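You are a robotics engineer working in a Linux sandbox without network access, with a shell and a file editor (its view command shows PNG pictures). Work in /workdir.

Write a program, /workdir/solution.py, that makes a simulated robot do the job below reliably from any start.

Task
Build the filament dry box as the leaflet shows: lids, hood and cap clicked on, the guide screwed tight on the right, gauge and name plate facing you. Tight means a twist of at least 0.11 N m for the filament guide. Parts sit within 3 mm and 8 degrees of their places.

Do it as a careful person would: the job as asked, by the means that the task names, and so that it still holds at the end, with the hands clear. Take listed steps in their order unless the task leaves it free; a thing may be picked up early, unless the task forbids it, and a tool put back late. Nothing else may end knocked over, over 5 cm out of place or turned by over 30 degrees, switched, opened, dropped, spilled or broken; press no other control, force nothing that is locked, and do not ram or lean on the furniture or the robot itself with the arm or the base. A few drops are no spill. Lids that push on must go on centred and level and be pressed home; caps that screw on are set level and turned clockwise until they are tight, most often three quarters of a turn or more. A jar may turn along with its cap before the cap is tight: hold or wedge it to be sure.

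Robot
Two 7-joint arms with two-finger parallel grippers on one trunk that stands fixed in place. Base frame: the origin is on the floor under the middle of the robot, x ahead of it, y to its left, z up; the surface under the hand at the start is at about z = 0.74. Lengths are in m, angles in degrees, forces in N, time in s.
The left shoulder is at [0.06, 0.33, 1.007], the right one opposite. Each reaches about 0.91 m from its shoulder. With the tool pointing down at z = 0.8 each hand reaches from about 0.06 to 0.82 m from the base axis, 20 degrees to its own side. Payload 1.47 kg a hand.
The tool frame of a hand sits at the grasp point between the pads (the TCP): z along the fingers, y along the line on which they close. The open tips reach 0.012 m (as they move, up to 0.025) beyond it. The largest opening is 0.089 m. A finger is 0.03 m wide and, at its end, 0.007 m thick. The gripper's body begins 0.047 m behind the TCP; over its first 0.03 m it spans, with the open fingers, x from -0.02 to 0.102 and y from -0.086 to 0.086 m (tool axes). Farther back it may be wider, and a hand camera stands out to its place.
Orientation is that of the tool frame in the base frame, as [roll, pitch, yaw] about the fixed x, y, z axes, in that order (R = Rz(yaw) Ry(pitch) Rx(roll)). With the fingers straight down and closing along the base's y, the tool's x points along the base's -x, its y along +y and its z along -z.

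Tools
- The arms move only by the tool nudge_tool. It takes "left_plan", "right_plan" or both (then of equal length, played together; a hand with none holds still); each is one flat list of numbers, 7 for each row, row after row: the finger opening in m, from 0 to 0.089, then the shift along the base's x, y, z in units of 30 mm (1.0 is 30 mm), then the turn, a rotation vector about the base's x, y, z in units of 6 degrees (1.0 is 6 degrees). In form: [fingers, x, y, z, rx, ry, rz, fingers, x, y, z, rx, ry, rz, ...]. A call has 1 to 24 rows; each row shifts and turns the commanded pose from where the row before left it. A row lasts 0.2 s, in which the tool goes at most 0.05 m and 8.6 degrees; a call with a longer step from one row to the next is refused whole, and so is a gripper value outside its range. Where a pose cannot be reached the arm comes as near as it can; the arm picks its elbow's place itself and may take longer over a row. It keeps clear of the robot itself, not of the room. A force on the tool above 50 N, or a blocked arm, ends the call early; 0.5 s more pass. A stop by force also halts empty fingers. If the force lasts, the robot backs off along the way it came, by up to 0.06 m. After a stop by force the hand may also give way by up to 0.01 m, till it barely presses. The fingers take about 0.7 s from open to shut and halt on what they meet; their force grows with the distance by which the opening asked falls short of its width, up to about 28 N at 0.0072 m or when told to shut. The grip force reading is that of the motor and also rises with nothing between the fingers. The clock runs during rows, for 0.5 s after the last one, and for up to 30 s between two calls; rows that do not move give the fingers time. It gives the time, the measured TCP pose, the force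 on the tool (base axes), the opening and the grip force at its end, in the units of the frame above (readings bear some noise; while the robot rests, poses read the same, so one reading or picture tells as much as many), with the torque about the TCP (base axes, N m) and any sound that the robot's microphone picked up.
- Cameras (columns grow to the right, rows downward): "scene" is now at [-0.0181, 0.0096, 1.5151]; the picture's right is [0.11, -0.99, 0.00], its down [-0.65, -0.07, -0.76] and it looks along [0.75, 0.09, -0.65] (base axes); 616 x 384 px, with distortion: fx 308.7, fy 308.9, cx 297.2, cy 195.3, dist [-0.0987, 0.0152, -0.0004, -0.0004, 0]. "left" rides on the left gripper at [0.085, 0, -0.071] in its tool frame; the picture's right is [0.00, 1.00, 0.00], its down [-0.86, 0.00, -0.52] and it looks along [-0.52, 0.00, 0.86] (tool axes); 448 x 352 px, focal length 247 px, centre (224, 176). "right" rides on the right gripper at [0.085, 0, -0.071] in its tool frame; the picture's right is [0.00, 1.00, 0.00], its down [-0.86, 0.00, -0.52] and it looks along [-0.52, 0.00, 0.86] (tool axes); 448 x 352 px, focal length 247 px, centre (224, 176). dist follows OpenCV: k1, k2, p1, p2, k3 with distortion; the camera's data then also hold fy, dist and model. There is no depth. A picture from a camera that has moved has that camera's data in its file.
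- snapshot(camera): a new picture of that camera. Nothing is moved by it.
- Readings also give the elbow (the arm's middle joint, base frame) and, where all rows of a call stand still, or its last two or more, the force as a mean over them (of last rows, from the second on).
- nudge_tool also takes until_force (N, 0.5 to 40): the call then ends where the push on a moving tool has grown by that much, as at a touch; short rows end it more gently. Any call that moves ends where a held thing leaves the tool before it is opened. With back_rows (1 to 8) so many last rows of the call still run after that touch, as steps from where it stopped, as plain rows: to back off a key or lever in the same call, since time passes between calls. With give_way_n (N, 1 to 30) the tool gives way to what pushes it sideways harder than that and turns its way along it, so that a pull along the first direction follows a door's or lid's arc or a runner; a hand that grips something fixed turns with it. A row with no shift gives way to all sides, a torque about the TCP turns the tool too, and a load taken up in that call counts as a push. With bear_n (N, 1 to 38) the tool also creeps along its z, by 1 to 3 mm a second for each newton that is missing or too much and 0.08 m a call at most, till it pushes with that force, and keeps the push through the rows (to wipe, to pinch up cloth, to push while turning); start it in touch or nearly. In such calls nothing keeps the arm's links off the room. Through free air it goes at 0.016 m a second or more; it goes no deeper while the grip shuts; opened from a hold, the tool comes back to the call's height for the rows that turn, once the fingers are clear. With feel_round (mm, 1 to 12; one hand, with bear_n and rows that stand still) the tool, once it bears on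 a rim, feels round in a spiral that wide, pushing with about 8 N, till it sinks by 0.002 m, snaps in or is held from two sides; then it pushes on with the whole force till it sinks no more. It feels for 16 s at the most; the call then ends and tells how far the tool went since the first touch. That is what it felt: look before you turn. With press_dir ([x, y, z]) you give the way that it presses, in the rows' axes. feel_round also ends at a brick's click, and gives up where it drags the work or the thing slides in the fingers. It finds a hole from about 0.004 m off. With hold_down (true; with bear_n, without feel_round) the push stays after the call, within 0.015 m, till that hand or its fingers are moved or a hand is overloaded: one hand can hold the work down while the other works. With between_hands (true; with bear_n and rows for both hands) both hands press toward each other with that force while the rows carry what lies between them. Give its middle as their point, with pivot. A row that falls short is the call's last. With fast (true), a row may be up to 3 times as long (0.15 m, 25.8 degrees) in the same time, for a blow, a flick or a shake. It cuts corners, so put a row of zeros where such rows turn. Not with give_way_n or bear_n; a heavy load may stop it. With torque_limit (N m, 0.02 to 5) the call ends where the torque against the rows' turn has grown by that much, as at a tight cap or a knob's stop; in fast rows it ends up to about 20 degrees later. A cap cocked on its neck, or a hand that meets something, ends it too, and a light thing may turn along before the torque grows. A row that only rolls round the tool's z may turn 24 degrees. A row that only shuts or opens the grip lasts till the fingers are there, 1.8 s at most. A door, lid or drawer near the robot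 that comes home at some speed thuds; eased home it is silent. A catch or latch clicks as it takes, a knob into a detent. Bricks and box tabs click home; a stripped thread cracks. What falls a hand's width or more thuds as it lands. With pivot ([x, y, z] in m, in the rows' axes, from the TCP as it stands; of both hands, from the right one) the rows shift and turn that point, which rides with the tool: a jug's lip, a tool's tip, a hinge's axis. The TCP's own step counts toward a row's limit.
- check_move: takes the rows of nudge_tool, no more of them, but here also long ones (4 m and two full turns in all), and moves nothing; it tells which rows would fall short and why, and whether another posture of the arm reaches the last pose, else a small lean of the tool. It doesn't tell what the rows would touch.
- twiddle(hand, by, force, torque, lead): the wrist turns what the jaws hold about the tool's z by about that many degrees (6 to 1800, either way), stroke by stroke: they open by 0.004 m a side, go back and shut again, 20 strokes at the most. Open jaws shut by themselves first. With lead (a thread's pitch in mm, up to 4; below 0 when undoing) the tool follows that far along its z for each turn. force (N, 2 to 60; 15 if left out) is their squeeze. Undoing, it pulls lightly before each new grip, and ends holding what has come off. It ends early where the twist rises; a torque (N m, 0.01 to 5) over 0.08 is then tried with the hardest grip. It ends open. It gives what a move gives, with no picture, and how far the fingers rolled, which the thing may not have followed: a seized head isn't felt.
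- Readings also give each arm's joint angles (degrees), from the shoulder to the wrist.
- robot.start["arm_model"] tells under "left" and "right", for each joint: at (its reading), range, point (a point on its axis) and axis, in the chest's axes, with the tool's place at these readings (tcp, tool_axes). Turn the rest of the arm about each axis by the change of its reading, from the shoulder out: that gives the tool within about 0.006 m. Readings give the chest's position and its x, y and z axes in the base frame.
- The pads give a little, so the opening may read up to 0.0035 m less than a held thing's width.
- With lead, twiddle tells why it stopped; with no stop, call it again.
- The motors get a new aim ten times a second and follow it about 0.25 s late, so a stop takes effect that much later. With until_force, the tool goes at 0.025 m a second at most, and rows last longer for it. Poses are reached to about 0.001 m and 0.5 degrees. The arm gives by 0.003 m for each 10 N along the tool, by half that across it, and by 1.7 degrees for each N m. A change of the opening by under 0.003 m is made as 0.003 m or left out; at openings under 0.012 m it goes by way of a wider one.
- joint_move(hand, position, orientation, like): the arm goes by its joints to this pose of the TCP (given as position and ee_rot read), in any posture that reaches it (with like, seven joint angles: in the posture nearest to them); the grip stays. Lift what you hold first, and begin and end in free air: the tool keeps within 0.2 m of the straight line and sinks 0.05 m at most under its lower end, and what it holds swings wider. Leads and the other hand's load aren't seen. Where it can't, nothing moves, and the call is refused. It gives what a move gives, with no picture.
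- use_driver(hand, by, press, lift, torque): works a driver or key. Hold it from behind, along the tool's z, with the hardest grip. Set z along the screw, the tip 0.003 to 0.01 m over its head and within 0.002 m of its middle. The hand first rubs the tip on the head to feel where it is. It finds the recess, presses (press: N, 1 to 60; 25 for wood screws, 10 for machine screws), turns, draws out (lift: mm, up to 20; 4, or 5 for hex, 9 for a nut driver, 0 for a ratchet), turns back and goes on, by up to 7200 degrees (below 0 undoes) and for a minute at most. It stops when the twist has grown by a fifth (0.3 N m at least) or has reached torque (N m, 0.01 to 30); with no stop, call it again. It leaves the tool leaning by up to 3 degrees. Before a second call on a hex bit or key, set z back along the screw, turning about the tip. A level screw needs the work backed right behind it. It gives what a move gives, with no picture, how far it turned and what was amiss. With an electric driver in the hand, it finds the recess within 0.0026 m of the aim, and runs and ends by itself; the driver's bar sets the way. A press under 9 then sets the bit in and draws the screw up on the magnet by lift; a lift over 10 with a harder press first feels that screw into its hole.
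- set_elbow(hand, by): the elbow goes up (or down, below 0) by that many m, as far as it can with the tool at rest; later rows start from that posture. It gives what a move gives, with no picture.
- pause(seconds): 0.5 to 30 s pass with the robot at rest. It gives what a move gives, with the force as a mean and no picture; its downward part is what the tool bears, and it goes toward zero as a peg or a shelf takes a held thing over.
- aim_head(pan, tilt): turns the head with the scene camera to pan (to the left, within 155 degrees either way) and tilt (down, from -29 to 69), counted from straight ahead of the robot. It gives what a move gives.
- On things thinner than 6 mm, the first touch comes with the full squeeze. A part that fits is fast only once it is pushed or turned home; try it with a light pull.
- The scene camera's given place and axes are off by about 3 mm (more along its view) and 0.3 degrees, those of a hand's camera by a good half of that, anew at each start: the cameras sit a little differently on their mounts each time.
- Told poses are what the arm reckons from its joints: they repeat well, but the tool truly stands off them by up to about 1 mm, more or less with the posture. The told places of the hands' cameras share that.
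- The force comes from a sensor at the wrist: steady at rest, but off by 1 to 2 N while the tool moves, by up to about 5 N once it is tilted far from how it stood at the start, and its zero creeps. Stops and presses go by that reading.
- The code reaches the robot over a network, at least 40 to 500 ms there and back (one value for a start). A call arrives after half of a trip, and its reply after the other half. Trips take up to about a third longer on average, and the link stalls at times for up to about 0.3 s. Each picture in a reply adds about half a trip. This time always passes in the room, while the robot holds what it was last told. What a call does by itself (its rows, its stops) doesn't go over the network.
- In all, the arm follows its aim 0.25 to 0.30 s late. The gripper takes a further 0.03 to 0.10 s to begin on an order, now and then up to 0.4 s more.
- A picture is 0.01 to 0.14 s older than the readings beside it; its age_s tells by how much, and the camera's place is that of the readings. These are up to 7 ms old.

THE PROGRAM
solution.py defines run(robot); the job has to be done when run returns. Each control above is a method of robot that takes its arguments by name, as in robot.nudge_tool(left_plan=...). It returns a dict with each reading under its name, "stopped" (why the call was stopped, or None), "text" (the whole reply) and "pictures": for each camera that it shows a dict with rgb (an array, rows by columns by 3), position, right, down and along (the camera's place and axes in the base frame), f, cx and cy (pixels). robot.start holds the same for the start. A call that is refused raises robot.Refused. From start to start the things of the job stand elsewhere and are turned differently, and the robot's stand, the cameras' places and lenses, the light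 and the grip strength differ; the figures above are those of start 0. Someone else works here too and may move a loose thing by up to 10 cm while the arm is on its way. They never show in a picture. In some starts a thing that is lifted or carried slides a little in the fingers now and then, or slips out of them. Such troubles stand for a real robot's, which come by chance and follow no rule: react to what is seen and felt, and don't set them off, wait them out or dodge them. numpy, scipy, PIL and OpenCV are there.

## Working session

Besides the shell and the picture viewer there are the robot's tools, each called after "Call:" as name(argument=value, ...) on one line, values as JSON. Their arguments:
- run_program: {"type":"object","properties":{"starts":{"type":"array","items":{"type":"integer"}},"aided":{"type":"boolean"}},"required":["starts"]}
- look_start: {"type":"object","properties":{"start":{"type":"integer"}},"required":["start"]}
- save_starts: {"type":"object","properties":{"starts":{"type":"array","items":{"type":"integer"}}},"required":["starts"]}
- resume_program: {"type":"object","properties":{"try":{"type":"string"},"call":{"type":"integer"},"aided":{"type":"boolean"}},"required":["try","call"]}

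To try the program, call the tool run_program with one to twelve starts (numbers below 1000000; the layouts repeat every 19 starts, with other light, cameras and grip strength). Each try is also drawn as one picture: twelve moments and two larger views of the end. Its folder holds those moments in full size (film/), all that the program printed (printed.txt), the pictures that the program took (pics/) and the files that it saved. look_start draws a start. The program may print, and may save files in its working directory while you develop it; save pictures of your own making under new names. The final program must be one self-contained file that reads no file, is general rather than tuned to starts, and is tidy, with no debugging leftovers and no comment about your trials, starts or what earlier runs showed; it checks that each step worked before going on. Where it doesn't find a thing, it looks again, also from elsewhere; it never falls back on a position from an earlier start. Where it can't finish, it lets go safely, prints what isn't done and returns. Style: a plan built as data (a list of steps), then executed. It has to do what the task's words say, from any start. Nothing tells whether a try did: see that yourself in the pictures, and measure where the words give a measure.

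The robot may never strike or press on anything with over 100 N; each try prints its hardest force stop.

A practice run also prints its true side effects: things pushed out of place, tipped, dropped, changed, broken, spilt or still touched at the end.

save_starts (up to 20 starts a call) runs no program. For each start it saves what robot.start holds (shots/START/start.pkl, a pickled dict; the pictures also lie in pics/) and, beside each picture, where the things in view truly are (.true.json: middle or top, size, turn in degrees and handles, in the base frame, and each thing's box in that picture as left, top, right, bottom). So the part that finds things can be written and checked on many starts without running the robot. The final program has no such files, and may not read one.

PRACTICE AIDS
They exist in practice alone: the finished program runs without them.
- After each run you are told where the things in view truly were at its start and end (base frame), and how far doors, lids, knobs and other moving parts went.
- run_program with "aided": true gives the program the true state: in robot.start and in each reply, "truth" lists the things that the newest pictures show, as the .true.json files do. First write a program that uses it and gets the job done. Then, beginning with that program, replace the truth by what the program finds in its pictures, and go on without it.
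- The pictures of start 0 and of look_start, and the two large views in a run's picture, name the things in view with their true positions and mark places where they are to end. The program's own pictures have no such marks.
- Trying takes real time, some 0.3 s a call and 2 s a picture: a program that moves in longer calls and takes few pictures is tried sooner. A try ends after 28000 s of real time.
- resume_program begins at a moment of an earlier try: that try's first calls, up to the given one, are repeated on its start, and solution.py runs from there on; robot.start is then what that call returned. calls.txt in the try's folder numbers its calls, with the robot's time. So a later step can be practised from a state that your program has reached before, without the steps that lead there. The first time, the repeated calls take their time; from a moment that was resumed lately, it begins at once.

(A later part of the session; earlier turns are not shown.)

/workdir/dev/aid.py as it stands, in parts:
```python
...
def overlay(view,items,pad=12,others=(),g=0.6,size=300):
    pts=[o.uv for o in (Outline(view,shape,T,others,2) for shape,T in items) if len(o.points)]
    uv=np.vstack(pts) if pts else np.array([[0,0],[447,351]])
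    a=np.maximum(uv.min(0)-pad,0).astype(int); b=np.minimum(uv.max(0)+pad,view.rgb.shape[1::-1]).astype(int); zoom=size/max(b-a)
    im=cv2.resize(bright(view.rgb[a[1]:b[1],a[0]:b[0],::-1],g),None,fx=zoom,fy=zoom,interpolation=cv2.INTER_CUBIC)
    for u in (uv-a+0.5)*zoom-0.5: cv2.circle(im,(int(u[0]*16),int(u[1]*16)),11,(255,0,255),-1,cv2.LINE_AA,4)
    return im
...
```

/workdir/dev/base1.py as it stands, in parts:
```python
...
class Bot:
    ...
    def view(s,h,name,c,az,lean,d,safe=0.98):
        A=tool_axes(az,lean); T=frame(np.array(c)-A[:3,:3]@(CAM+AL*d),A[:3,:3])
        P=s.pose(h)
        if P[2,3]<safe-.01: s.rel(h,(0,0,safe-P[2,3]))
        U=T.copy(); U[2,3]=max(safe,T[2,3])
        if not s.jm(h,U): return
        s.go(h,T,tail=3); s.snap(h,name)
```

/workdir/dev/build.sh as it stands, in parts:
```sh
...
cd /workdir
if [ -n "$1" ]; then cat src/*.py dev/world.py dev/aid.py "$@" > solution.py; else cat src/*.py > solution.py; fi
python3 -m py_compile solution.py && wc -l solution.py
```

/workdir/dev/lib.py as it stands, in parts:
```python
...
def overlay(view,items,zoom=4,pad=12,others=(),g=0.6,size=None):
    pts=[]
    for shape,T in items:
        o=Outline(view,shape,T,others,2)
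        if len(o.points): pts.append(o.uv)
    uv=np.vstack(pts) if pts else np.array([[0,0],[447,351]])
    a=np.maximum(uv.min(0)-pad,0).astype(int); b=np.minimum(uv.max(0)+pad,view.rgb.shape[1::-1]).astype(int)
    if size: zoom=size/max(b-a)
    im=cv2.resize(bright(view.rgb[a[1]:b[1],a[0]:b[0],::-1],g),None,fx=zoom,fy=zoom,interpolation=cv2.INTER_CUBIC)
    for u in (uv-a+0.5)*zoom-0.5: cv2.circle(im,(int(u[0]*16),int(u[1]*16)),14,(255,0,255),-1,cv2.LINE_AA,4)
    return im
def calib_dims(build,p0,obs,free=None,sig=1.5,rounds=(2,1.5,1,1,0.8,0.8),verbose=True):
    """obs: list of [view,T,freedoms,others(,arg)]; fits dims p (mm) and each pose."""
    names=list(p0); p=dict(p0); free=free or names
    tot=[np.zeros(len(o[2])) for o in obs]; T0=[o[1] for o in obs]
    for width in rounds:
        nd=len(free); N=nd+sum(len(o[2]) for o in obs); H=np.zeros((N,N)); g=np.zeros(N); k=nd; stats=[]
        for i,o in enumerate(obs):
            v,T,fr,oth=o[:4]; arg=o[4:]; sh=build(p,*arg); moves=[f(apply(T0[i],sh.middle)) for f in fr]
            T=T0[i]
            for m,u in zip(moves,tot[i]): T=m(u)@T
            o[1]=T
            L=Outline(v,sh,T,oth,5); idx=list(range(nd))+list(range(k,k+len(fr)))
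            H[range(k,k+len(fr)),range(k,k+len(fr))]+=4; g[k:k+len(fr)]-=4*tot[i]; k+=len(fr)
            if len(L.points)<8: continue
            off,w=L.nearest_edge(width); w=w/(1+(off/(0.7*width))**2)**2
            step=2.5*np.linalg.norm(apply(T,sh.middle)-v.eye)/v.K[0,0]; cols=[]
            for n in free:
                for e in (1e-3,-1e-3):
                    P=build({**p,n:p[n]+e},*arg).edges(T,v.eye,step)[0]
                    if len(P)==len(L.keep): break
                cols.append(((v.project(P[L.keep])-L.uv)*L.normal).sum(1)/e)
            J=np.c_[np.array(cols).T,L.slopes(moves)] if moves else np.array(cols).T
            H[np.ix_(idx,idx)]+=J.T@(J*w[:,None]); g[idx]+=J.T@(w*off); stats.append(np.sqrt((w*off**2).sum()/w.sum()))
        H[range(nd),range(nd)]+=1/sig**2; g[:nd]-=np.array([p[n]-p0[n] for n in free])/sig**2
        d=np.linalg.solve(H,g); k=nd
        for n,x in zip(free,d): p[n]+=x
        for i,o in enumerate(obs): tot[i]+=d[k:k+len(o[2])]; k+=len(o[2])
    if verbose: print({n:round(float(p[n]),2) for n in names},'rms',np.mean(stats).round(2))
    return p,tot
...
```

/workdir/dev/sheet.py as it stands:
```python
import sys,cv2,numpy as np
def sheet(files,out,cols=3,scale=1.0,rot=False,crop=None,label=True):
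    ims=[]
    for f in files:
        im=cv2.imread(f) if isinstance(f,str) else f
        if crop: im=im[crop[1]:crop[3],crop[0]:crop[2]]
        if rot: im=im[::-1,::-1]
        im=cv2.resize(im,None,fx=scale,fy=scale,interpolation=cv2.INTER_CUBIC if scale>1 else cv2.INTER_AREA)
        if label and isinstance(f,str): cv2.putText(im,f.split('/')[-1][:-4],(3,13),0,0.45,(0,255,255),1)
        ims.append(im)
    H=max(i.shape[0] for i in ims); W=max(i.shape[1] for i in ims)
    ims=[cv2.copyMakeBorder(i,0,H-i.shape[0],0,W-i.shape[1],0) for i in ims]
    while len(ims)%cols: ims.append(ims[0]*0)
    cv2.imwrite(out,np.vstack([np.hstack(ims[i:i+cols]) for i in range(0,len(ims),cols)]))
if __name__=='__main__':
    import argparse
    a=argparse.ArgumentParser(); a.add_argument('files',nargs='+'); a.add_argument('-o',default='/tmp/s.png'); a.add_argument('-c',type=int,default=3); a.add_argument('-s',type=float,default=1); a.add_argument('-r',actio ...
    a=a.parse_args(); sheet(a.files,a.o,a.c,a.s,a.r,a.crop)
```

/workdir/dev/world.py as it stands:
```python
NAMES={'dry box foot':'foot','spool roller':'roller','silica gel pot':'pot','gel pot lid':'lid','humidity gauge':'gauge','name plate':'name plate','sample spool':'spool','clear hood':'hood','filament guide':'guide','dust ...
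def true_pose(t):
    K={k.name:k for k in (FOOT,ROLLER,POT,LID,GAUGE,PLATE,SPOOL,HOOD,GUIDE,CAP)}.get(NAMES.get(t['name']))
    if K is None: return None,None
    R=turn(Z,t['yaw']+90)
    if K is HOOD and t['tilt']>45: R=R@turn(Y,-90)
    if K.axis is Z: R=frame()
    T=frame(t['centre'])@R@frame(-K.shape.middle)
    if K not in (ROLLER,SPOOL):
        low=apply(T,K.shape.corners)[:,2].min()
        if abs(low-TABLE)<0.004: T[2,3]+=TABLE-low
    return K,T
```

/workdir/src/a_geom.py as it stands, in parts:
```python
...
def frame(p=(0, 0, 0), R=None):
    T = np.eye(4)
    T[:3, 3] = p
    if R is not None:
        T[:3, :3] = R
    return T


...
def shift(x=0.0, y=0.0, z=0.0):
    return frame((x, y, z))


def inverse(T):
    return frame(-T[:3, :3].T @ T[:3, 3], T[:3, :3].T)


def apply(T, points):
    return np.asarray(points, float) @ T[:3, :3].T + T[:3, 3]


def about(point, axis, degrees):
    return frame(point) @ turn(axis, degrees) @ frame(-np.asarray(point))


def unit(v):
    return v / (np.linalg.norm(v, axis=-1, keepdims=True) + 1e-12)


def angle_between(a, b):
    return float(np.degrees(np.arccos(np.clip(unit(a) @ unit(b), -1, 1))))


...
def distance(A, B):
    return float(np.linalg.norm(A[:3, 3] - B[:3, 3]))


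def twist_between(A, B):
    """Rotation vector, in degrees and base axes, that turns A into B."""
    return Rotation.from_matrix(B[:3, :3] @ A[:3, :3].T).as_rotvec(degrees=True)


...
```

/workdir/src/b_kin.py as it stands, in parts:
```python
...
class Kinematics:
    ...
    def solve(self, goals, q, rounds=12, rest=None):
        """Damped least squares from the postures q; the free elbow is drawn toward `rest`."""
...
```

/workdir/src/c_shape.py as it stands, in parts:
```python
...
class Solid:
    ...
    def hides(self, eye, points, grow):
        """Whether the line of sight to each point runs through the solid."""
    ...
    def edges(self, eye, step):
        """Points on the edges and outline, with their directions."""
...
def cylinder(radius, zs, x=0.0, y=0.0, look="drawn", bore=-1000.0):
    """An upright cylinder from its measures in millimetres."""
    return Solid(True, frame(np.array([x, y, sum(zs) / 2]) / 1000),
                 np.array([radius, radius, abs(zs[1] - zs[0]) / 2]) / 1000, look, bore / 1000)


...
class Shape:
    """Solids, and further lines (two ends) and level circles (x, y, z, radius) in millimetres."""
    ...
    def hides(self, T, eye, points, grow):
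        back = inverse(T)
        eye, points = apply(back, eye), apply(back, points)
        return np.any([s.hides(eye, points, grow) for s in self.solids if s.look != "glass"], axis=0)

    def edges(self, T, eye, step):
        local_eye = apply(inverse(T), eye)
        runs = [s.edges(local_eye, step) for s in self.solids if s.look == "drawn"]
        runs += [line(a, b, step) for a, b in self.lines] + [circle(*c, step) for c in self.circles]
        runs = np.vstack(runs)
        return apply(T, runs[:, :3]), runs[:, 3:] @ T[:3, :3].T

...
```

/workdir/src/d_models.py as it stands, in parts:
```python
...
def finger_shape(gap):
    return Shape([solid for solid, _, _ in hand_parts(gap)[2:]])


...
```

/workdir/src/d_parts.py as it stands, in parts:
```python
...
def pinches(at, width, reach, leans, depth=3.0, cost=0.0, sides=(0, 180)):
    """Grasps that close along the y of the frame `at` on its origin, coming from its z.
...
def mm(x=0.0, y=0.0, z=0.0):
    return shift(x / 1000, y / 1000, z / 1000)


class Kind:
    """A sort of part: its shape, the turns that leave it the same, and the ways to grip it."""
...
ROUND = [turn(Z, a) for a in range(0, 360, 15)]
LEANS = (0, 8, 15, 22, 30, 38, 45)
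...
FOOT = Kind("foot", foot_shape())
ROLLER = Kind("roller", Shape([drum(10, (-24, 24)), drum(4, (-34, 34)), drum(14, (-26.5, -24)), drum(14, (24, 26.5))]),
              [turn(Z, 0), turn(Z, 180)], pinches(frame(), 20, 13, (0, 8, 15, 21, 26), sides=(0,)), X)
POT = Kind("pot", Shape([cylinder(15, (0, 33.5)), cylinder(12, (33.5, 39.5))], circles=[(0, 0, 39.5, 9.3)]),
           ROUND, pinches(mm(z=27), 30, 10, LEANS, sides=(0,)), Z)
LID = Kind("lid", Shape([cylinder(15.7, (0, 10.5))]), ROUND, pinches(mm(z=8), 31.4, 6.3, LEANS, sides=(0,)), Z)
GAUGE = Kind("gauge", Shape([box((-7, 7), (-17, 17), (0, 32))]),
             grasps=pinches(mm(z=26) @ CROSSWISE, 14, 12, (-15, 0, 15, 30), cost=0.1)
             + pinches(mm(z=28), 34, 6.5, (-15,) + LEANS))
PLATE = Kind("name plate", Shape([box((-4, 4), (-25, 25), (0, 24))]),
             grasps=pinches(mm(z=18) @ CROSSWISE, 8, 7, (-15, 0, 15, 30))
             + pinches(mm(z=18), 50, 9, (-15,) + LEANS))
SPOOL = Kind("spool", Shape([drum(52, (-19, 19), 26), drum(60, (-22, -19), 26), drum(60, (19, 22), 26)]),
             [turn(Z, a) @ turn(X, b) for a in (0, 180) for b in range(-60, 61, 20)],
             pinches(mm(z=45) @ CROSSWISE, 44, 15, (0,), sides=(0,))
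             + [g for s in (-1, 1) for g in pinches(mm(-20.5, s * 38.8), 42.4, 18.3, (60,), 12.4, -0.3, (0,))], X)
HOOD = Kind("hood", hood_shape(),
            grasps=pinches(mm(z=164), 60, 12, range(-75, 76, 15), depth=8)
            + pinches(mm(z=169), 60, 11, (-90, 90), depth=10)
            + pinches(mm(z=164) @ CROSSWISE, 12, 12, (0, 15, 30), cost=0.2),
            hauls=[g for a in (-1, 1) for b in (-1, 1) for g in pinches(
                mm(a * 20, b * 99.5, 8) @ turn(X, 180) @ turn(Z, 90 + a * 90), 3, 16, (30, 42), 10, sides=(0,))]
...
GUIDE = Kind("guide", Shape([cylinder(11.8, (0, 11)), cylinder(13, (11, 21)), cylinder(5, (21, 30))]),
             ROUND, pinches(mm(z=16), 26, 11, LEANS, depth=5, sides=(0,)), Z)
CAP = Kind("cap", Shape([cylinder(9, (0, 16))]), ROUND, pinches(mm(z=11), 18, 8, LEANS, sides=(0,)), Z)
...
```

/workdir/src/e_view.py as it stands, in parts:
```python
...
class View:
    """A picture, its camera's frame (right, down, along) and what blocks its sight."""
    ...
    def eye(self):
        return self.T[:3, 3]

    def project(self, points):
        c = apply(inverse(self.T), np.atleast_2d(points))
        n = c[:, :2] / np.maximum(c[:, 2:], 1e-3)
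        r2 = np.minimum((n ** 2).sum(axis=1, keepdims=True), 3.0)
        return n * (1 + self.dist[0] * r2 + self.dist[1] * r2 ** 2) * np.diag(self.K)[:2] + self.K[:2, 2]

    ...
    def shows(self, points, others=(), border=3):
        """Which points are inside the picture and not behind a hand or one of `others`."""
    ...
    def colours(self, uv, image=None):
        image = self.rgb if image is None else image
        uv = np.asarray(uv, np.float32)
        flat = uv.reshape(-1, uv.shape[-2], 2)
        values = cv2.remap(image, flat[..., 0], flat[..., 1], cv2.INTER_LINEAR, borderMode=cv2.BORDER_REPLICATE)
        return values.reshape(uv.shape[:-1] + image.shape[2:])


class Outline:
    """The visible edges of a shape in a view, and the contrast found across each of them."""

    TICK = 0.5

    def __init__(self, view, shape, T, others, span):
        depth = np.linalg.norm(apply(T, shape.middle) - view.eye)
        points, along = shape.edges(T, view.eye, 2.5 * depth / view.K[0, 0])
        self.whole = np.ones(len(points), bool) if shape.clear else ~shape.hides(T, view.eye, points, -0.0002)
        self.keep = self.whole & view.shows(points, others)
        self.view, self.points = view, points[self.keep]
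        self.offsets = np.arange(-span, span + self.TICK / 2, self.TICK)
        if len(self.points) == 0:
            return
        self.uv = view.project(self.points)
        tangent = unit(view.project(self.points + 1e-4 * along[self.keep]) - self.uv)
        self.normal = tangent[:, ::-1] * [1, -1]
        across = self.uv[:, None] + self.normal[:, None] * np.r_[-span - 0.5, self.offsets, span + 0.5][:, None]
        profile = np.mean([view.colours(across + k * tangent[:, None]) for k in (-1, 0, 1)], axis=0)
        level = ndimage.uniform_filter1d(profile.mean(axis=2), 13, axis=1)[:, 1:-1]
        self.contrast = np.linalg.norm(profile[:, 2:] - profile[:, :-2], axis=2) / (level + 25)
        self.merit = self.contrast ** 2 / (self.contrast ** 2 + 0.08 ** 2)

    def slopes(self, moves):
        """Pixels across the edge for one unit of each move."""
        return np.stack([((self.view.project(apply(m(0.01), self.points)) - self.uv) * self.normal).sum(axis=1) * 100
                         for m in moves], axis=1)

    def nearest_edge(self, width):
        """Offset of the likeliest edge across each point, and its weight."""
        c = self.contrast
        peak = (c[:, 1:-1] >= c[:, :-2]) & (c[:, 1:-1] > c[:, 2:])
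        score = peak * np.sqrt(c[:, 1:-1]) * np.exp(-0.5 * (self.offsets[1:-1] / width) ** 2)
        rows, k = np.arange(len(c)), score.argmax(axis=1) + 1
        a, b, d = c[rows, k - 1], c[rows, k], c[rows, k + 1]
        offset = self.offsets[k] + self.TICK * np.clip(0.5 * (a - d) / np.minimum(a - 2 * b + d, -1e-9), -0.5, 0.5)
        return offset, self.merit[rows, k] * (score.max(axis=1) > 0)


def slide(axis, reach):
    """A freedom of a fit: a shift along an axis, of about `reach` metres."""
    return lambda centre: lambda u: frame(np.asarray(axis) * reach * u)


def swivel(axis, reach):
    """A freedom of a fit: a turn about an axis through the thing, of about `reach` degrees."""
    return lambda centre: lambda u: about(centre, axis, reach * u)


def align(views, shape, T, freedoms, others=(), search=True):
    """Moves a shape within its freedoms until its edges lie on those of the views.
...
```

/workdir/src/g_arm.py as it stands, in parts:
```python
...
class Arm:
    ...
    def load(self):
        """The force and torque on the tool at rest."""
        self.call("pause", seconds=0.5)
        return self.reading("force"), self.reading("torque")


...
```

View /tmp/s.png

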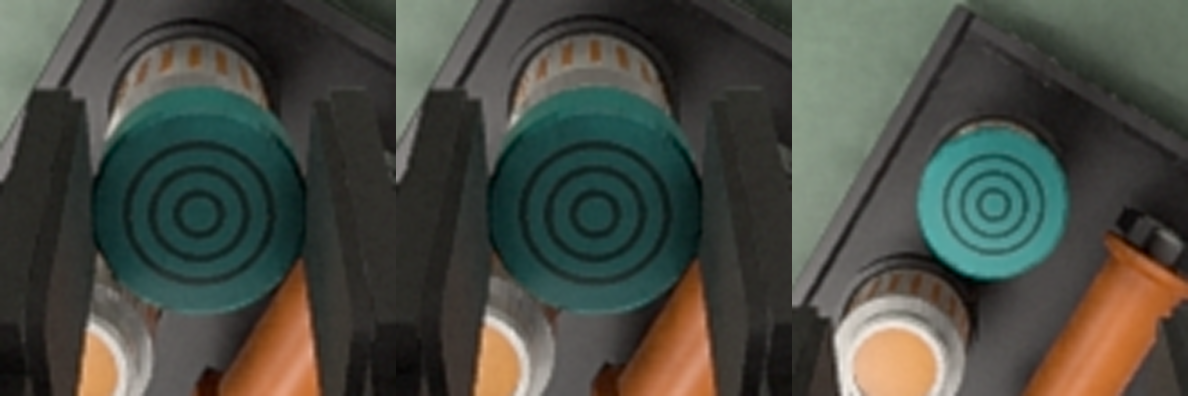

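```bash
cd /workdir && cat > /tmp/a.py <<'E'
exec(open('/workdir/dev/lib.py').read())
def build(p):
    return Shape([cylinder(p['R'],(0,p['H']))],circles=[(0,0,p['H'],p[k]+s*p['w']) for k in('a','b','c') for s in(-1,1)])
obs=[]
L=lambda n:pickle.load(open(glob.glob(f'/workdir/runs/007_start0/{n}*lid.pkl')[0],'rb'))
for n in ('111','119','126','130','137'):
    d=L(n); gap=d['gap'][1]; v=View(d['pic'],d['T'],[(finger_shape(gap),d['tool'])])
    t=min((t for t in d['truth'] if 'lid' in t['name']),key=lambda t:np.linalg.norm(t['centre']-d['pose'][:3,3]))
    T=frame(d['pose'][:3,3]); 
    if n in('119','126','130'): T=d['tool']@inverse(L('119')['tool'])@L('119')['ref']
    print(n,t['centre'],t['tilt'],t['size'],T[:3,3]*1000,angle_between(T[:3,2],Z))
    obs.append([v,T,[slide(a,.003) for a in (X,Y,Z)],()])
p,tot=calib_dims(build,dict(R=15.7,H=10.5,a=3.4,b=7,c=10.6,w=.5),obs,sig=.5,rounds=(4,3,2,2,1.5,1,1,.8,.8))
print(np.array(tot)*3)
sheet([overlay(o[0],[(build(p),o[1])],size=300) for o in obs[:5:2]],'/tmp/s.png',3)
sh=build(p)
for o in obs[1:4]:
    x,y,z=o[0].blockers[0][1][:3,:3].T
    for tw in (-6,0,6):
        T0=about(o[1][:3,3],y,tw)@shift(.002,0,.001)@o[1]
        T,_,_=align([o[0]],sh,T0,[slide(x,.005),slide(z,.005),swivel(y,8)])
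        T,s,_=align([o[0]],sh,T,[slide(x,.002),slide(y,.0006),slide(z,.002),swivel(x,1),swivel(y,3),swivel(z,1)],search=False)
        print(tw,(T-o[1])[:3,3]*1000,twist_between(o[1],T),s)
E
python3 /tmp/a.py
```

```text
111 [0.514, 0.253, 0.745] 0 [0.031, 0.031, 0.011] [512.36 252.66 739.95] 0.00011459665254114654
119 [0.685, 0.076, 0.81] 1 [0.031, 0.031, 0.011] [683.97  75.99 804.37] 0.843723362061008
126 [0.684, 0.077, 0.81] 1 [0.031, 0.031, 0.011] [682.63  76.63 805.02] 0.625189709595733
130 [0.683, 0.077, 0.81] 5 [0.031, 0.031, 0.011] [681.53  76.71 804.32] 5.144382441776571
137 [0.682, 0.077, 0.791] 0 [0.031, 0.031, 0.011] [680.96  77.12 785.54] 0.00011459665254114654
{'R': 15.38, 'H': 10.92, 'a': 3.67, 'b': 7.2, 'c': 10.7, 'w': 0.0} rms 0.16
[[ 0.51  0.56  0.27]
 [ 0.    0.76 -0.72]
 [-0.01  0.75 -0.75]
 [-0.09  0.69 -0.84]
 [ 0.04  0.12  1.02]]
-6 [ 1.   -0.25  1.84] [-4.76  8.24 -0.02] 0.5751160096512375
0 [ 0.04 -0.56 -1.44] [ 2.43 -3.99  0.01] 0.7781999342971377
6 [ 0.57 -0.08 -0.2 ] [ 3.48 -5.85  0.01] 0.7785451360639817
-6 [ 0.02 -1.08  0.21] [-5.73  9.93 -0.21] 0.6097273332004746
0 [-0.07 -1.03 -2.05] [ 2.13 -3.58  0.07] 0.6720769180306073
6 [ 0.48 -0.12 -0.24] [ 3.33 -5.56  0.12] 0.7952562147255174
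-6 [ 0.37 -0.6   0.52] [-5.32  9.2  -0.19] 0.5927895827456409
0 [-0.13 -1.04 -1.85] [ 2.5  -4.21  0.08] 0.635504087805748
6 [ 0.56 -0.78 -1.27] [ 3.33 -5.67  0.11] 0.639016388300933
```

View /tmp/s.png

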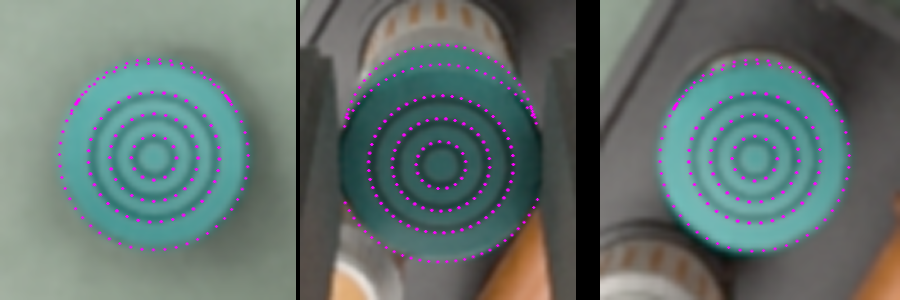

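```bash
cd /workdir && python3 - <<'E'
s=open('/tmp/a.py').read()
s=s.replace("Shape([cylinder(p['R'],(0,p['H']))],circles=[","Shape([cylinder(p['R'],(0,p['H']))],circles=[").replace("dict(R=15.7,H=10.5,a=3.4,b=7,c=10.6,w=.5),obs,sig=.5,rounds=(4,3,2,2,1.5,1,1,.8,.8)","dict(R=15.5,H=10.8,a=3.2,b=6.7,c=10.2,w=.5),obs,free=['R','H','a','b','c'],sig=.3,rounds=(1,1,.8,.8,.8)")
s=s.replace("obs.append([v,T,","T=align([v],Shape([cylinder(15.5,(0,10.8))]),T,[slide(a,.002) for a in (X,Y,Z)])[0]; obs.append([v,T,")
s=s.replace("sheet([overlay(o[0],[(build(p),o[1])],size=300) for o in obs[:5:2]],'/tmp/s.png',3)","sheet([overlay(o[0],[(build(p),o[1])],size=500,g=.8) for o in obs[2:3]]+[overlay(obs[2][0],[(Shape([cylinder(15.5,(0,.1))]),obs[2][1])],size=500,g=.8)],'/tmp/s.png',2)")
open('/tmp/a.py','w').write(s)
E
python3 /tmp/a.py
```

```text
111 [0.514, 0.253, 0.745] 0 [0.031, 0.031, 0.011] [512.36 252.66 739.95] 0.00011459665254114654
119 [0.685, 0.076, 0.81] 1 [0.031, 0.031, 0.011] [683.97  75.99 804.37] 0.843723362061008
126 [0.684, 0.077, 0.81] 1 [0.031, 0.031, 0.011] [682.63  76.63 805.02] 0.625189709595733
130 [0.683, 0.077, 0.81] 5 [0.031, 0.031, 0.011] [681.53  76.71 804.32] 5.144382441776571
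137 [0.682, 0.077, 0.791] 0 [0.031, 0.031, 0.011] [680.96  77.12 785.54] 0.00011459665254114654
{'R': 15.38, 'H': 10.93, 'a': 3.08, 'b': 6.58, 'c': 10.07, 'w': 0.5} rms 0.26
[[ 0.06  0.02 -0.52]
 [-0.04  0.14  0.23]
 [-0.05  0.15  0.22]
 [-0.09 -0.03  0.16]
 [-0.    0.04  0.79]]
-6 [ 0.15 -0.06 -0.06] [ 0.27 -0.92  0.  ] 0.8615664463928517
0 [0.51 0.02 0.18] [ 2.11 -3.74 -0.  ] 0.817117099850266
6 [1.07 0.03 1.13] [ 3.12 -5.24  0.01] 0.7222052058752846
-6 [-0.02 -0.14 -0.17] [-0.29 -0.03 -0.  ] 0.8716449797371008
0 [ 0.5  -0.28  0.1 ] [ 2.17 -3.5   0.08] 0.7026780088229373
6 [ 1.1  -0.03  1.36] [ 3.05 -5.06  0.11] 0.6905063343589957
-6 [-0.01 -0.14 -0.05] [-0.29  0.14  0.  ] 0.8703923151852229
0 [ 0.57 -0.12 -0.08] [ 2.42 -4.13  0.07] 0.7587798505692798
6 [ 1.49 -0.15  1.19] [ 3.28 -5.53  0.11] 0.6068304580937925
```

View /tmp/s.png

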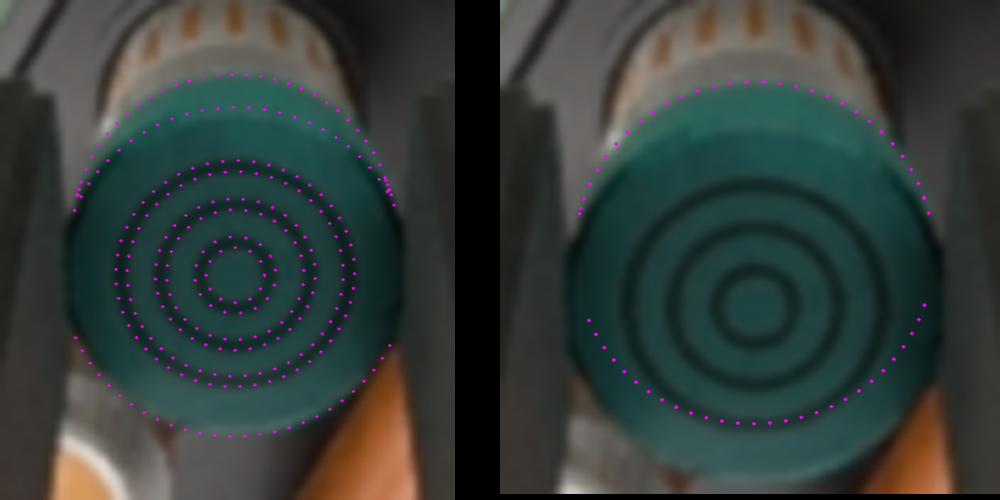

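```bash
cd /workdir && python3 - <<'E'
s=open('src/e_view.py').read()
i=s.index('class Outline:')
s=s[:i]+'''class Outline:
    """The edges of a shape that a view can see, in the shape's own frame."""

    def __init__(self, view, shape, T, others):
        depth = np.linalg.norm(apply(T, shape.middle) - view.eye)
        points, along = shape.edges(T, view.eye, 2.5 * depth / view.K[0, 0])
        whole = np.ones(len(points), bool) if shape.clear else ~shape.hides(T, view.eye, points, -0.0002)
        keep = whole & view.shows(points, others)
        self.view, self.share = view, keep.sum() / max(whole.sum(), 1)
        self.points, self.along = apply(inverse(T), points[keep]), along[keep] @ T[:3, :3]


class Profile:
    """The contrast found across each edge point of an outline at one pose."""

    TICK = 0.5

    def __init__(self, outline, T, span):
        self.view = view = outline.view
        self.points = apply(T, outline.points)
        self.offsets = np.arange(-span, span + self.TICK / 2, self.TICK)
        self.uv = view.project(self.points)
        tangent = unit(view.project(apply(T, outline.points + 1e-4 * outline.along)) - self.uv)
        self.normal = tangent[:, ::-1] * [1, -1]
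        across = self.uv[:, None] + self.normal[:, None] * np.r_[-span - 0.5, self.offsets, span + 0.5][:, None]
        colour = sum(view.colours(across + k * tangent[:, None]) for k in (-1, 0, 1)) / 3
        level = ndimage.uniform_filter1d(colour.mean(axis=2), 13, axis=1)[:, 1:-1]
        self.contrast = np.linalg.norm(colour[:, 2:] - colour[:, :-2], axis=2) / (level + 25)
        self.merit = self.contrast ** 2 / (self.contrast ** 2 + 0.08 ** 2)

    def slopes(self, moves):
        """Pixels across the edge for one unit of each move."""
        return np.stack([((self.view.project(apply(m(0.01), self.points)) - self.uv) * self.normal).sum(axis=1) * 100
                         for m in moves], axis=1)

    def nearest_edge(self, width):
        """Offset of the likeliest edge across each point, and its weight."""
        c = self.contrast
        peak = (c[:, 1:-1] >= c[:, :-2]) & (c[:, 1:-1] > c[:, 2:])
        score = peak * np.sqrt(c[:, 1:-1]) * np.exp(-0.5 * (self.offsets[1:-1] / width) ** 2)
        rows, k = np.arange(len(c)), score.argmax(axis=1) + 1
        a, b, d = c[rows, k - 1], c[rows, k], c[rows, k + 1]
        offset = self.offsets[k] + self.TICK * np.clip(0.5 * (a - d) / np.minimum(a - 2 * b + d, -1e-9), -0.5, 0.5)
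        return offset, self.merit[rows, k] * (score.max(axis=1) > 0)


def slide(axis, reach):
    """A freedom of a fit: a shift along an axis, of about `reach` metres."""
    return lambda centre: lambda u: frame(np.asarray(axis) * reach * u)


def swivel(axis, reach):
    """A freedom of a fit: a turn about an axis through the thing, of about `reach` degrees."""
    return lambda centre: lambda u: about(centre, axis, reach * u)


Fit = collections.namedtuple("Fit", "T score share")


class Fitter:
    """Moves a shape within its freedoms until its edges lie on those of the views.

    Only the `wide` freedoms are searched; the `narrow` ones just take up what is left.
    """

    def __init__(self, views, shape, T, wide, narrow=(), others=()):
        self.views, self.shape, self.start, self.others, self.wide = views, shape, T, others, len(wide)
        self.moves = [freedom(apply(T, shape.middle)) for freedom in (*wide, *narrow)]

    def pose(self, amounts):
        return functools.reduce(lambda T, pair: pair[0](pair[1]) @ T, zip(self.moves, amounts), self.start)

    def outlines(self, amounts):
        found = [Outline(view, self.shape, self.pose(amounts), self.others) for view in self.views]
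        return [outline for outline in found if len(outline.points) >= 8]

    def peaks(self, outlines, amounts, scale, count):
        """The best few places on a grid round `amounts`."""
        profiles = [Profile(outline, self.pose(amounts), 9 + int(20 * scale ** 2)) for outline in outlines]
        slopes = np.vstack([p.slopes(self.moves[:self.wide]) for p in profiles])
        ticks = int(min(15, 2500 ** (1 / self.wide))) | 1
        grid = scale * np.array(list(itertools.product(np.linspace(-1, 1, ticks), repeat=self.wide)))
        coarse = scale * np.sqrt((slopes ** 2).mean(axis=0)).max() / (ticks - 1) / Profile.TICK
        merit = ndimage.gaussian_filter1d(np.vstack([p.merit for p in profiles]), max(0.7 * coarse, 0.5), axis=1)
        some = np.arange(0, len(merit), 1 + len(merit) // 500)
        index = np.rint(grid @ slopes[some].T / Profile.TICK + merit.shape[1] // 2).astype(int)
        score = merit[some, np.clip(index, 0, merit.shape[1] - 1)].mean(axis=1)
        top = ndimage.maximum_filter(score.reshape([ticks] * self.wide), 3).ravel() == score
        return [amounts + np.pad(grid[k], (0, len(amounts) - self.wide)) for k in np.argsort(-score * top)[:count]]

    def polish(self, outlines, amounts):
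        for width in (2.0, 1.3, 1.0, 0.8):
            profiles = [Profile(outline, self.pose(amounts), 5) for outline in outlines]
            offset, weight = np.hstack([p.nearest_edge(width) for p in profiles])
            slopes, step = np.vstack([p.slopes(self.moves) for p in profiles]), 0 * amounts
            for _ in range(4):
                w = weight / (1 + ((offset - slopes @ step) / (0.7 * width)) ** 2) ** 2
                step = np.linalg.solve(slopes.T @ (slopes * w[:, None]) + 4 * np.eye(len(step)),
                                       slopes.T @ (w * offset) - 4 * amounts)
            amounts = amounts + step
        offset, weight = np.hstack([Profile(o, self.pose(amounts), 3).nearest_edge(1.0) for o in outlines])
        return float(np.mean(weight * np.exp(-offset ** 2))), amounts

    def best(self):
        """The pose, the share of its edges that found contrast, and the share in sight."""
        none = np.zeros(len(self.moves))
        first, found = self.outlines(none), []
        for rough in [none] + (self.peaks(first, none, 1.0, 2) if first else []):
            outlines = first if rough is none else self.outlines(rough)
            if outlines:
                starts = [none] * (rough is none) + self.peaks(outlines, rough, 0.3, 2)
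                found += [self.polish(outlines, amounts) for amounts in starts]
        amounts = max(found, key=lambda f: f[0] * (1 - 0.03 * f[1] @ f[1]), default=(0, none))[1]
        outlines = self.outlines(amounts)
        if not outlines:
            return Fit(self.start, 0.0, 0.0)
        score, amounts = self.polish(outlines, amounts)
        return Fit(self.pose(amounts), score, max(outline.share for outline in outlines))
'''
open('src/e_view.py','w').write(s)
s=open('src/d_parts.py').read()
s=s.replace('''LID = Kind("lid", Shape([cylinder(15.7, (0, 10.5))]), ROUND, pinches(mm(z=8), 31.4, 6.3, LEANS, sides=(0,)), Z)''',
'''LID = Kind("lid", Shape([cylinder(15.45, (0, 10.3)), cylinder(14.8, (10.3, 10.9))],
                        circles=[(0, 0, 10.9, r + side) for r in (3.1, 6.6, 10.1) for side in (-0.5, 0.5)]),
           ROUND, pinches(mm(z=8), 31.2, 6.3, LEANS, sides=(0,)), Z)''')
open('src/d_parts.py','w').write(s)
s=open('dev/lib.py').read()
s=s.replace('''        o=Outline(view,shape,T,others,2)
        if len(o.points): pts.append(o.uv)''','''        o=Outline(view,shape,T,others)
        if len(o.points): pts.append(view.project(apply(T,o.points)))''')
s=s.replace("L=Outline(v,sh,T,oth,5); idx","O=Outline(v,sh,T,oth); idx").replace("            if len(L.points)<8: continue\n","            if len(O.points)<8: continue\n            L=Profile(O,T,5); A=sh.edges(T,v.eye,2.5*np.linalg.norm(apply(T,sh.middle)-v.eye)/v.K[0,0])[0]; L.keep=~sh.hides(T,v.eye,A,-.0002)&v.shows(A,oth)\n")
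open('dev/lib.py','w').write(s)
s=open('dev/aid.py').read()
s=s.replace("pts=[o.uv for o in (Outline(view,shape,T,others,2) for shape,T in items) if len(o.points)]","pts=[view.project(apply(T,o.points)) for o,T in ((Outline(view,shape,T,others),T) for shape,T in items) if len(o.points)]")
open('dev/aid.py','w').write(s)
E
cat > /tmp/a.py <<'E'
exec(open('/workdir/dev/lib.py').read())
K={k.name:k for k in (FOOT,ROLLER,POT,LID,GAUGE,PLATE,SPOOL,HOOD,GUIDE,CAP)}
rng=np.random.default_rng(0)
for f in sorted(glob.glob('/workdir/runs/007_start0/*.pkl')):
    d=pickle.load(open(f,'rb')); n,what,nm=f.split('/')[-1][:-4].split('_'); k=[v for a,v in K.items() if a.startswith(nm)][0]
    gap=d['gap'][0] if d['tool'][1,3]>9 else min(d['gap'])
    v=View(d['pic'],d['T'],[(finger_shape(gap),d['tool'])])
    others=[(K[a].shape,T) for a,T in d['things'] if not(K[a] is k and distance(T,d['ref'])<.012)]
    t=min((t for t in d['truth'] if NAMES.get(t['name'])==k.name),key=lambda t:np.linalg.norm(t['centre']-d['pose'][:3,3]))
    out=[];t0=time.time()
    for tr in range(3):
        if what=='held':
            x,y,z=d['tool'][:3,:3].T; T0=about(d['ref'][:3,3],y,rng.uniform(-6,6))@frame(x*rng.uniform(-.003,.003)+z*rng.uniform(-.003,.003))@d['ref']
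            r=Fitter([v],k.shape,T0,[slide(x,.005),slide(z,.005),swivel(y,8)],[slide(y,.0006),swivel(x,1),swivel(z,1)]).best()
        else:
            T0=shift(*rng.uniform(-.003,.003,2))@d['ref']
            r=Fitter([v],k.shape,T0,[slide(X,.006),slide(Y,.006)]+[swivel(Z,3)]*(k.axis is not Z),[slide(Z,.001)],others).best()
        out.append(f"{((apply(r.T,k.shape.middle)-t['centre'])*1000).round(1)} t{angle_between(r.T[:3,2],Z):.0f} s{r.score:.2f}")
    print(n,what[:3],nm,t['tilt'],*out,f'{(time.time()-t0)/3:.2f}')
E
python3 /tmp/a.py
```

```text
023 loc roll 90 [-0.4  0.3 -0.2] t0 s0.58 [-0.4  0.3 -0.3] t0 s0.58 [-0.4  0.3 -0.2] t0 s0.58 0.17
031 hel roll 90 [-1.4  0.1 -2.2] t0 s0.64 [-0.8  0.2  0.4] t1 s0.61 [-0.9  0.2  0.2] t1 s0.61 0.09
031 loc foot 0 [-1.3  0.1  0.1] t0 s0.69 [-1.3  0.1  0.1] t0 s0.69 [-1.3  0.1  0.1] t0 s0.69 0.60
036 loc foot 0 [-1.3  0.   0. ] t0 s0.68 [-1.3  0.   0. ] t0 s0.68 [-1.3  0.   0. ] t0 s0.68 0.47
036 loc roll 90 [-0.8  0.2  1.1] t0 s0.60 [-1.   0.2  1.2] t0 s0.61 [-1.   0.2  1.2] t0 s0.61 0.11
040 loc roll 90 [-0.3 -0.1 -0.3] t0 s0.59 [-0.4 -0.1 -0.4] t0 s0.59 [-0.3 -0.1 -0.3] t0 s0.59 0.11
048 hel roll 90 [-1.2  0.3 -1.9] t0 s0.61 [-0.5  0.4  0.9] t1 s0.60 [-0.6  0.4  0.8] t1 s0.60 0.08
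048 loc foot 0 [-1.  -0.1 -0.9] t0 s0.65 [-1.  -0.1 -0.9] t0 s0.65 [-1.  -0.1 -0.9] t0 s0.65 0.51
053 loc foot 0 [-1.4 -0.2 -0.9] t0 s0.63 [-1.4 -0.2 -0.9] t0 s0.63 [-1.4 -0.2 -0.9] t0 s0.63 0.54
053 loc roll 90 [-0.1 -0.3  1.2] t0 s0.59 [-0.1 -0.3  1.2] t0 s0.60 [-0.2 -0.3  1.2] t0 s0.60 0.10
057 loc pot 0 [-0.8 -0.2 -0.4] t0 s0.68 [-0.8 -0.2 -0.3] t0 s0.68 [-0.8 -0.2 -0.4] t0 s0.68 0.06
064 hel pot 0 [-0.9  0.3 -0.5] t0 s0.71 [-1.   0.2 -0.7] t0 s0.71 [-1.   0.2 -0.7] t0 s0.71 0.11
064 loc foot 0 [-0.9  0.2 -0.4] t0 s0.53 [-0.9  0.2 -0.4] t0 s0.53 [-0.9  0.2 -0.4] t0 s0.53 0.29
071 loc foot 0 [-0.7  0.   0.3] t0 s0.62 [-0.7  0.   0.3] t0 s0.62 [-0.7  0.   0.3] t0 s0.62 0.36
071 loc pot 0 [-0.3 -0.5  6.1] t0 s0.53 [-0.4 -0.5  6.1] t0 s0.53 [-0.3 -0.5  6.1] t0 s0.53 0.06
076 loc pot 0 [ 1.2 -0.7 -0.1] t0 s0.71 [ 1.2 -0.6 -0.1] t0 s0.71 [ 1.2 -0.7 -0. ] t0 s0.71 0.07
084 hel pot 0 [ 0.8 -0.4 -0.2] t0 s0.73 [ 0.8 -0.4  0. ] t0 s0.73 [ 0.9 -0.5  0.2] t0 s0.73 0.14
084 loc foot 0 [ 1.5 -1.1  0.3] t0 s0.63 [ 1.7 -1.1  0.5] t0 s0.63 [ 1.5 -1.1  0.2] t0 s0.63 0.46
091 loc foot 0 [ 1.5 -1.   0.1] t0 s0.63 [ 1.5 -1.   0.1] t0 s0.63 [ 1.5 -1.   0.1] t0 s0.63 0.36
091 loc pot 0 [ 2.3 -1.1  5.1] t0 s0.68 [ 2.3 -1.1  5.1] t0 s0.68 [ 2.3 -1.1  5.1] t0 s0.68 0.07
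095 loc pot 0 [ 1.7 -0.4 -0.1] t0 s0.71 [ 1.7 -0.4 -0.2] t0 s0.71 [ 1.7 -0.4 -0.1] t0 s0.71 0.07
101 hel pot 1 [ 0.9 -0.1  0.4] t1 s0.69 [ 1.  -0.1  0.7] t1 s0.70 [ 1.  -0.1  0.7] t1 s0.69 0.08
101 loc foot 0 [ 1.5 -0.8  0.7] t0 s0.71 [ 1.5 -0.8  0.7] t0 s0.71 [ 1.5 -0.8  0.7] t0 s0.71 0.57
106 loc foot 0 [ 1.7 -1.   1. ] t0 s0.68 [ 1.7 -1.   1. ] t0 s0.68 [ 1.7 -1.   1. ] t0 s0.68 0.44
106 loc pot 0 [ 2.  -1.1  0.2] t0 s0.74 [ 2.1 -1.1  0.2] t0 s0.74 [ 2.1 -1.1  0.2] t0 s0.74 0.07
111 loc lid 0 [-1.1  0.3  0.4] t0 s0.72 [-1.1  0.3  0.5] t0 s0.72 [-1.1  0.3  0.5] t0 s0.72 0.10
119 hel lid 1 [-1.   0.6 -0.8] t1 s0.70 [-1.   0.6 -0.8] t1 s0.70 [-0.9  0.6 -0.7] t1 s0.70 0.18
119 loc foot 0 [-0.8  0.3  0.6] t0 s0.57 [-0.8  0.3  0.6] t0 s0.57 [-0.8  0.3  0.6] t0 s0.57 0.36
122 hel lid 6 [-1.5 -0.1 -0.7] t4 s0.72 [-1.6 -0.2 -1. ] t4 s0.72 [-1.8 -0.3 -1.4] t5 s0.72 0.14
122 loc foot 0 [-1.   0.1  0.6] t0 s0.60 [-1.   0.1  0.6] t0 s0.60 [-1.   0.1  0.6] t0 s0.60 0.37
126 hel lid 1 [-1.5  0.3 -0.3] t0 s0.70 [-1.6  0.2 -0.7] t1 s0.70 [-1.7  0.2 -0.9] t1 s0.70 0.12
126 loc foot 0 [-0.8  0.1  0.7] t0 s0.57 [-0.7  0.1  0.7] t0 s0.57 [-0.8  0.1  0.7] t0 s0.57 0.30
130 hel lid 5 [-1.2  0.5 -1.3] t4 s0.72 [-1.   0.7 -0.8] t4 s0.71 [-1.5  0.4 -1.8] t5 s0.72 0.13
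130 loc foot 0 [-0.8  0.3  0.6] t0 s0.61 [-0.7  0.4  0.6] t0 s0.61 [-0.7  0.4  0.6] t0 s0.61 0.34
137 loc foot 0 [-1.1 -0.   0.5] t0 s0.58 [-1.1 -0.   0.5] t0 s0.58 [-1.1 -0.   0.5] t0 s0.58 0.34
137 loc lid 0 [-1.1  0.2  0.3] t0 s0.68 [-1.1  0.2  0.3] t0 s0.68 [-1.1  0.2  0.3] t0 s0.67 0.08
```

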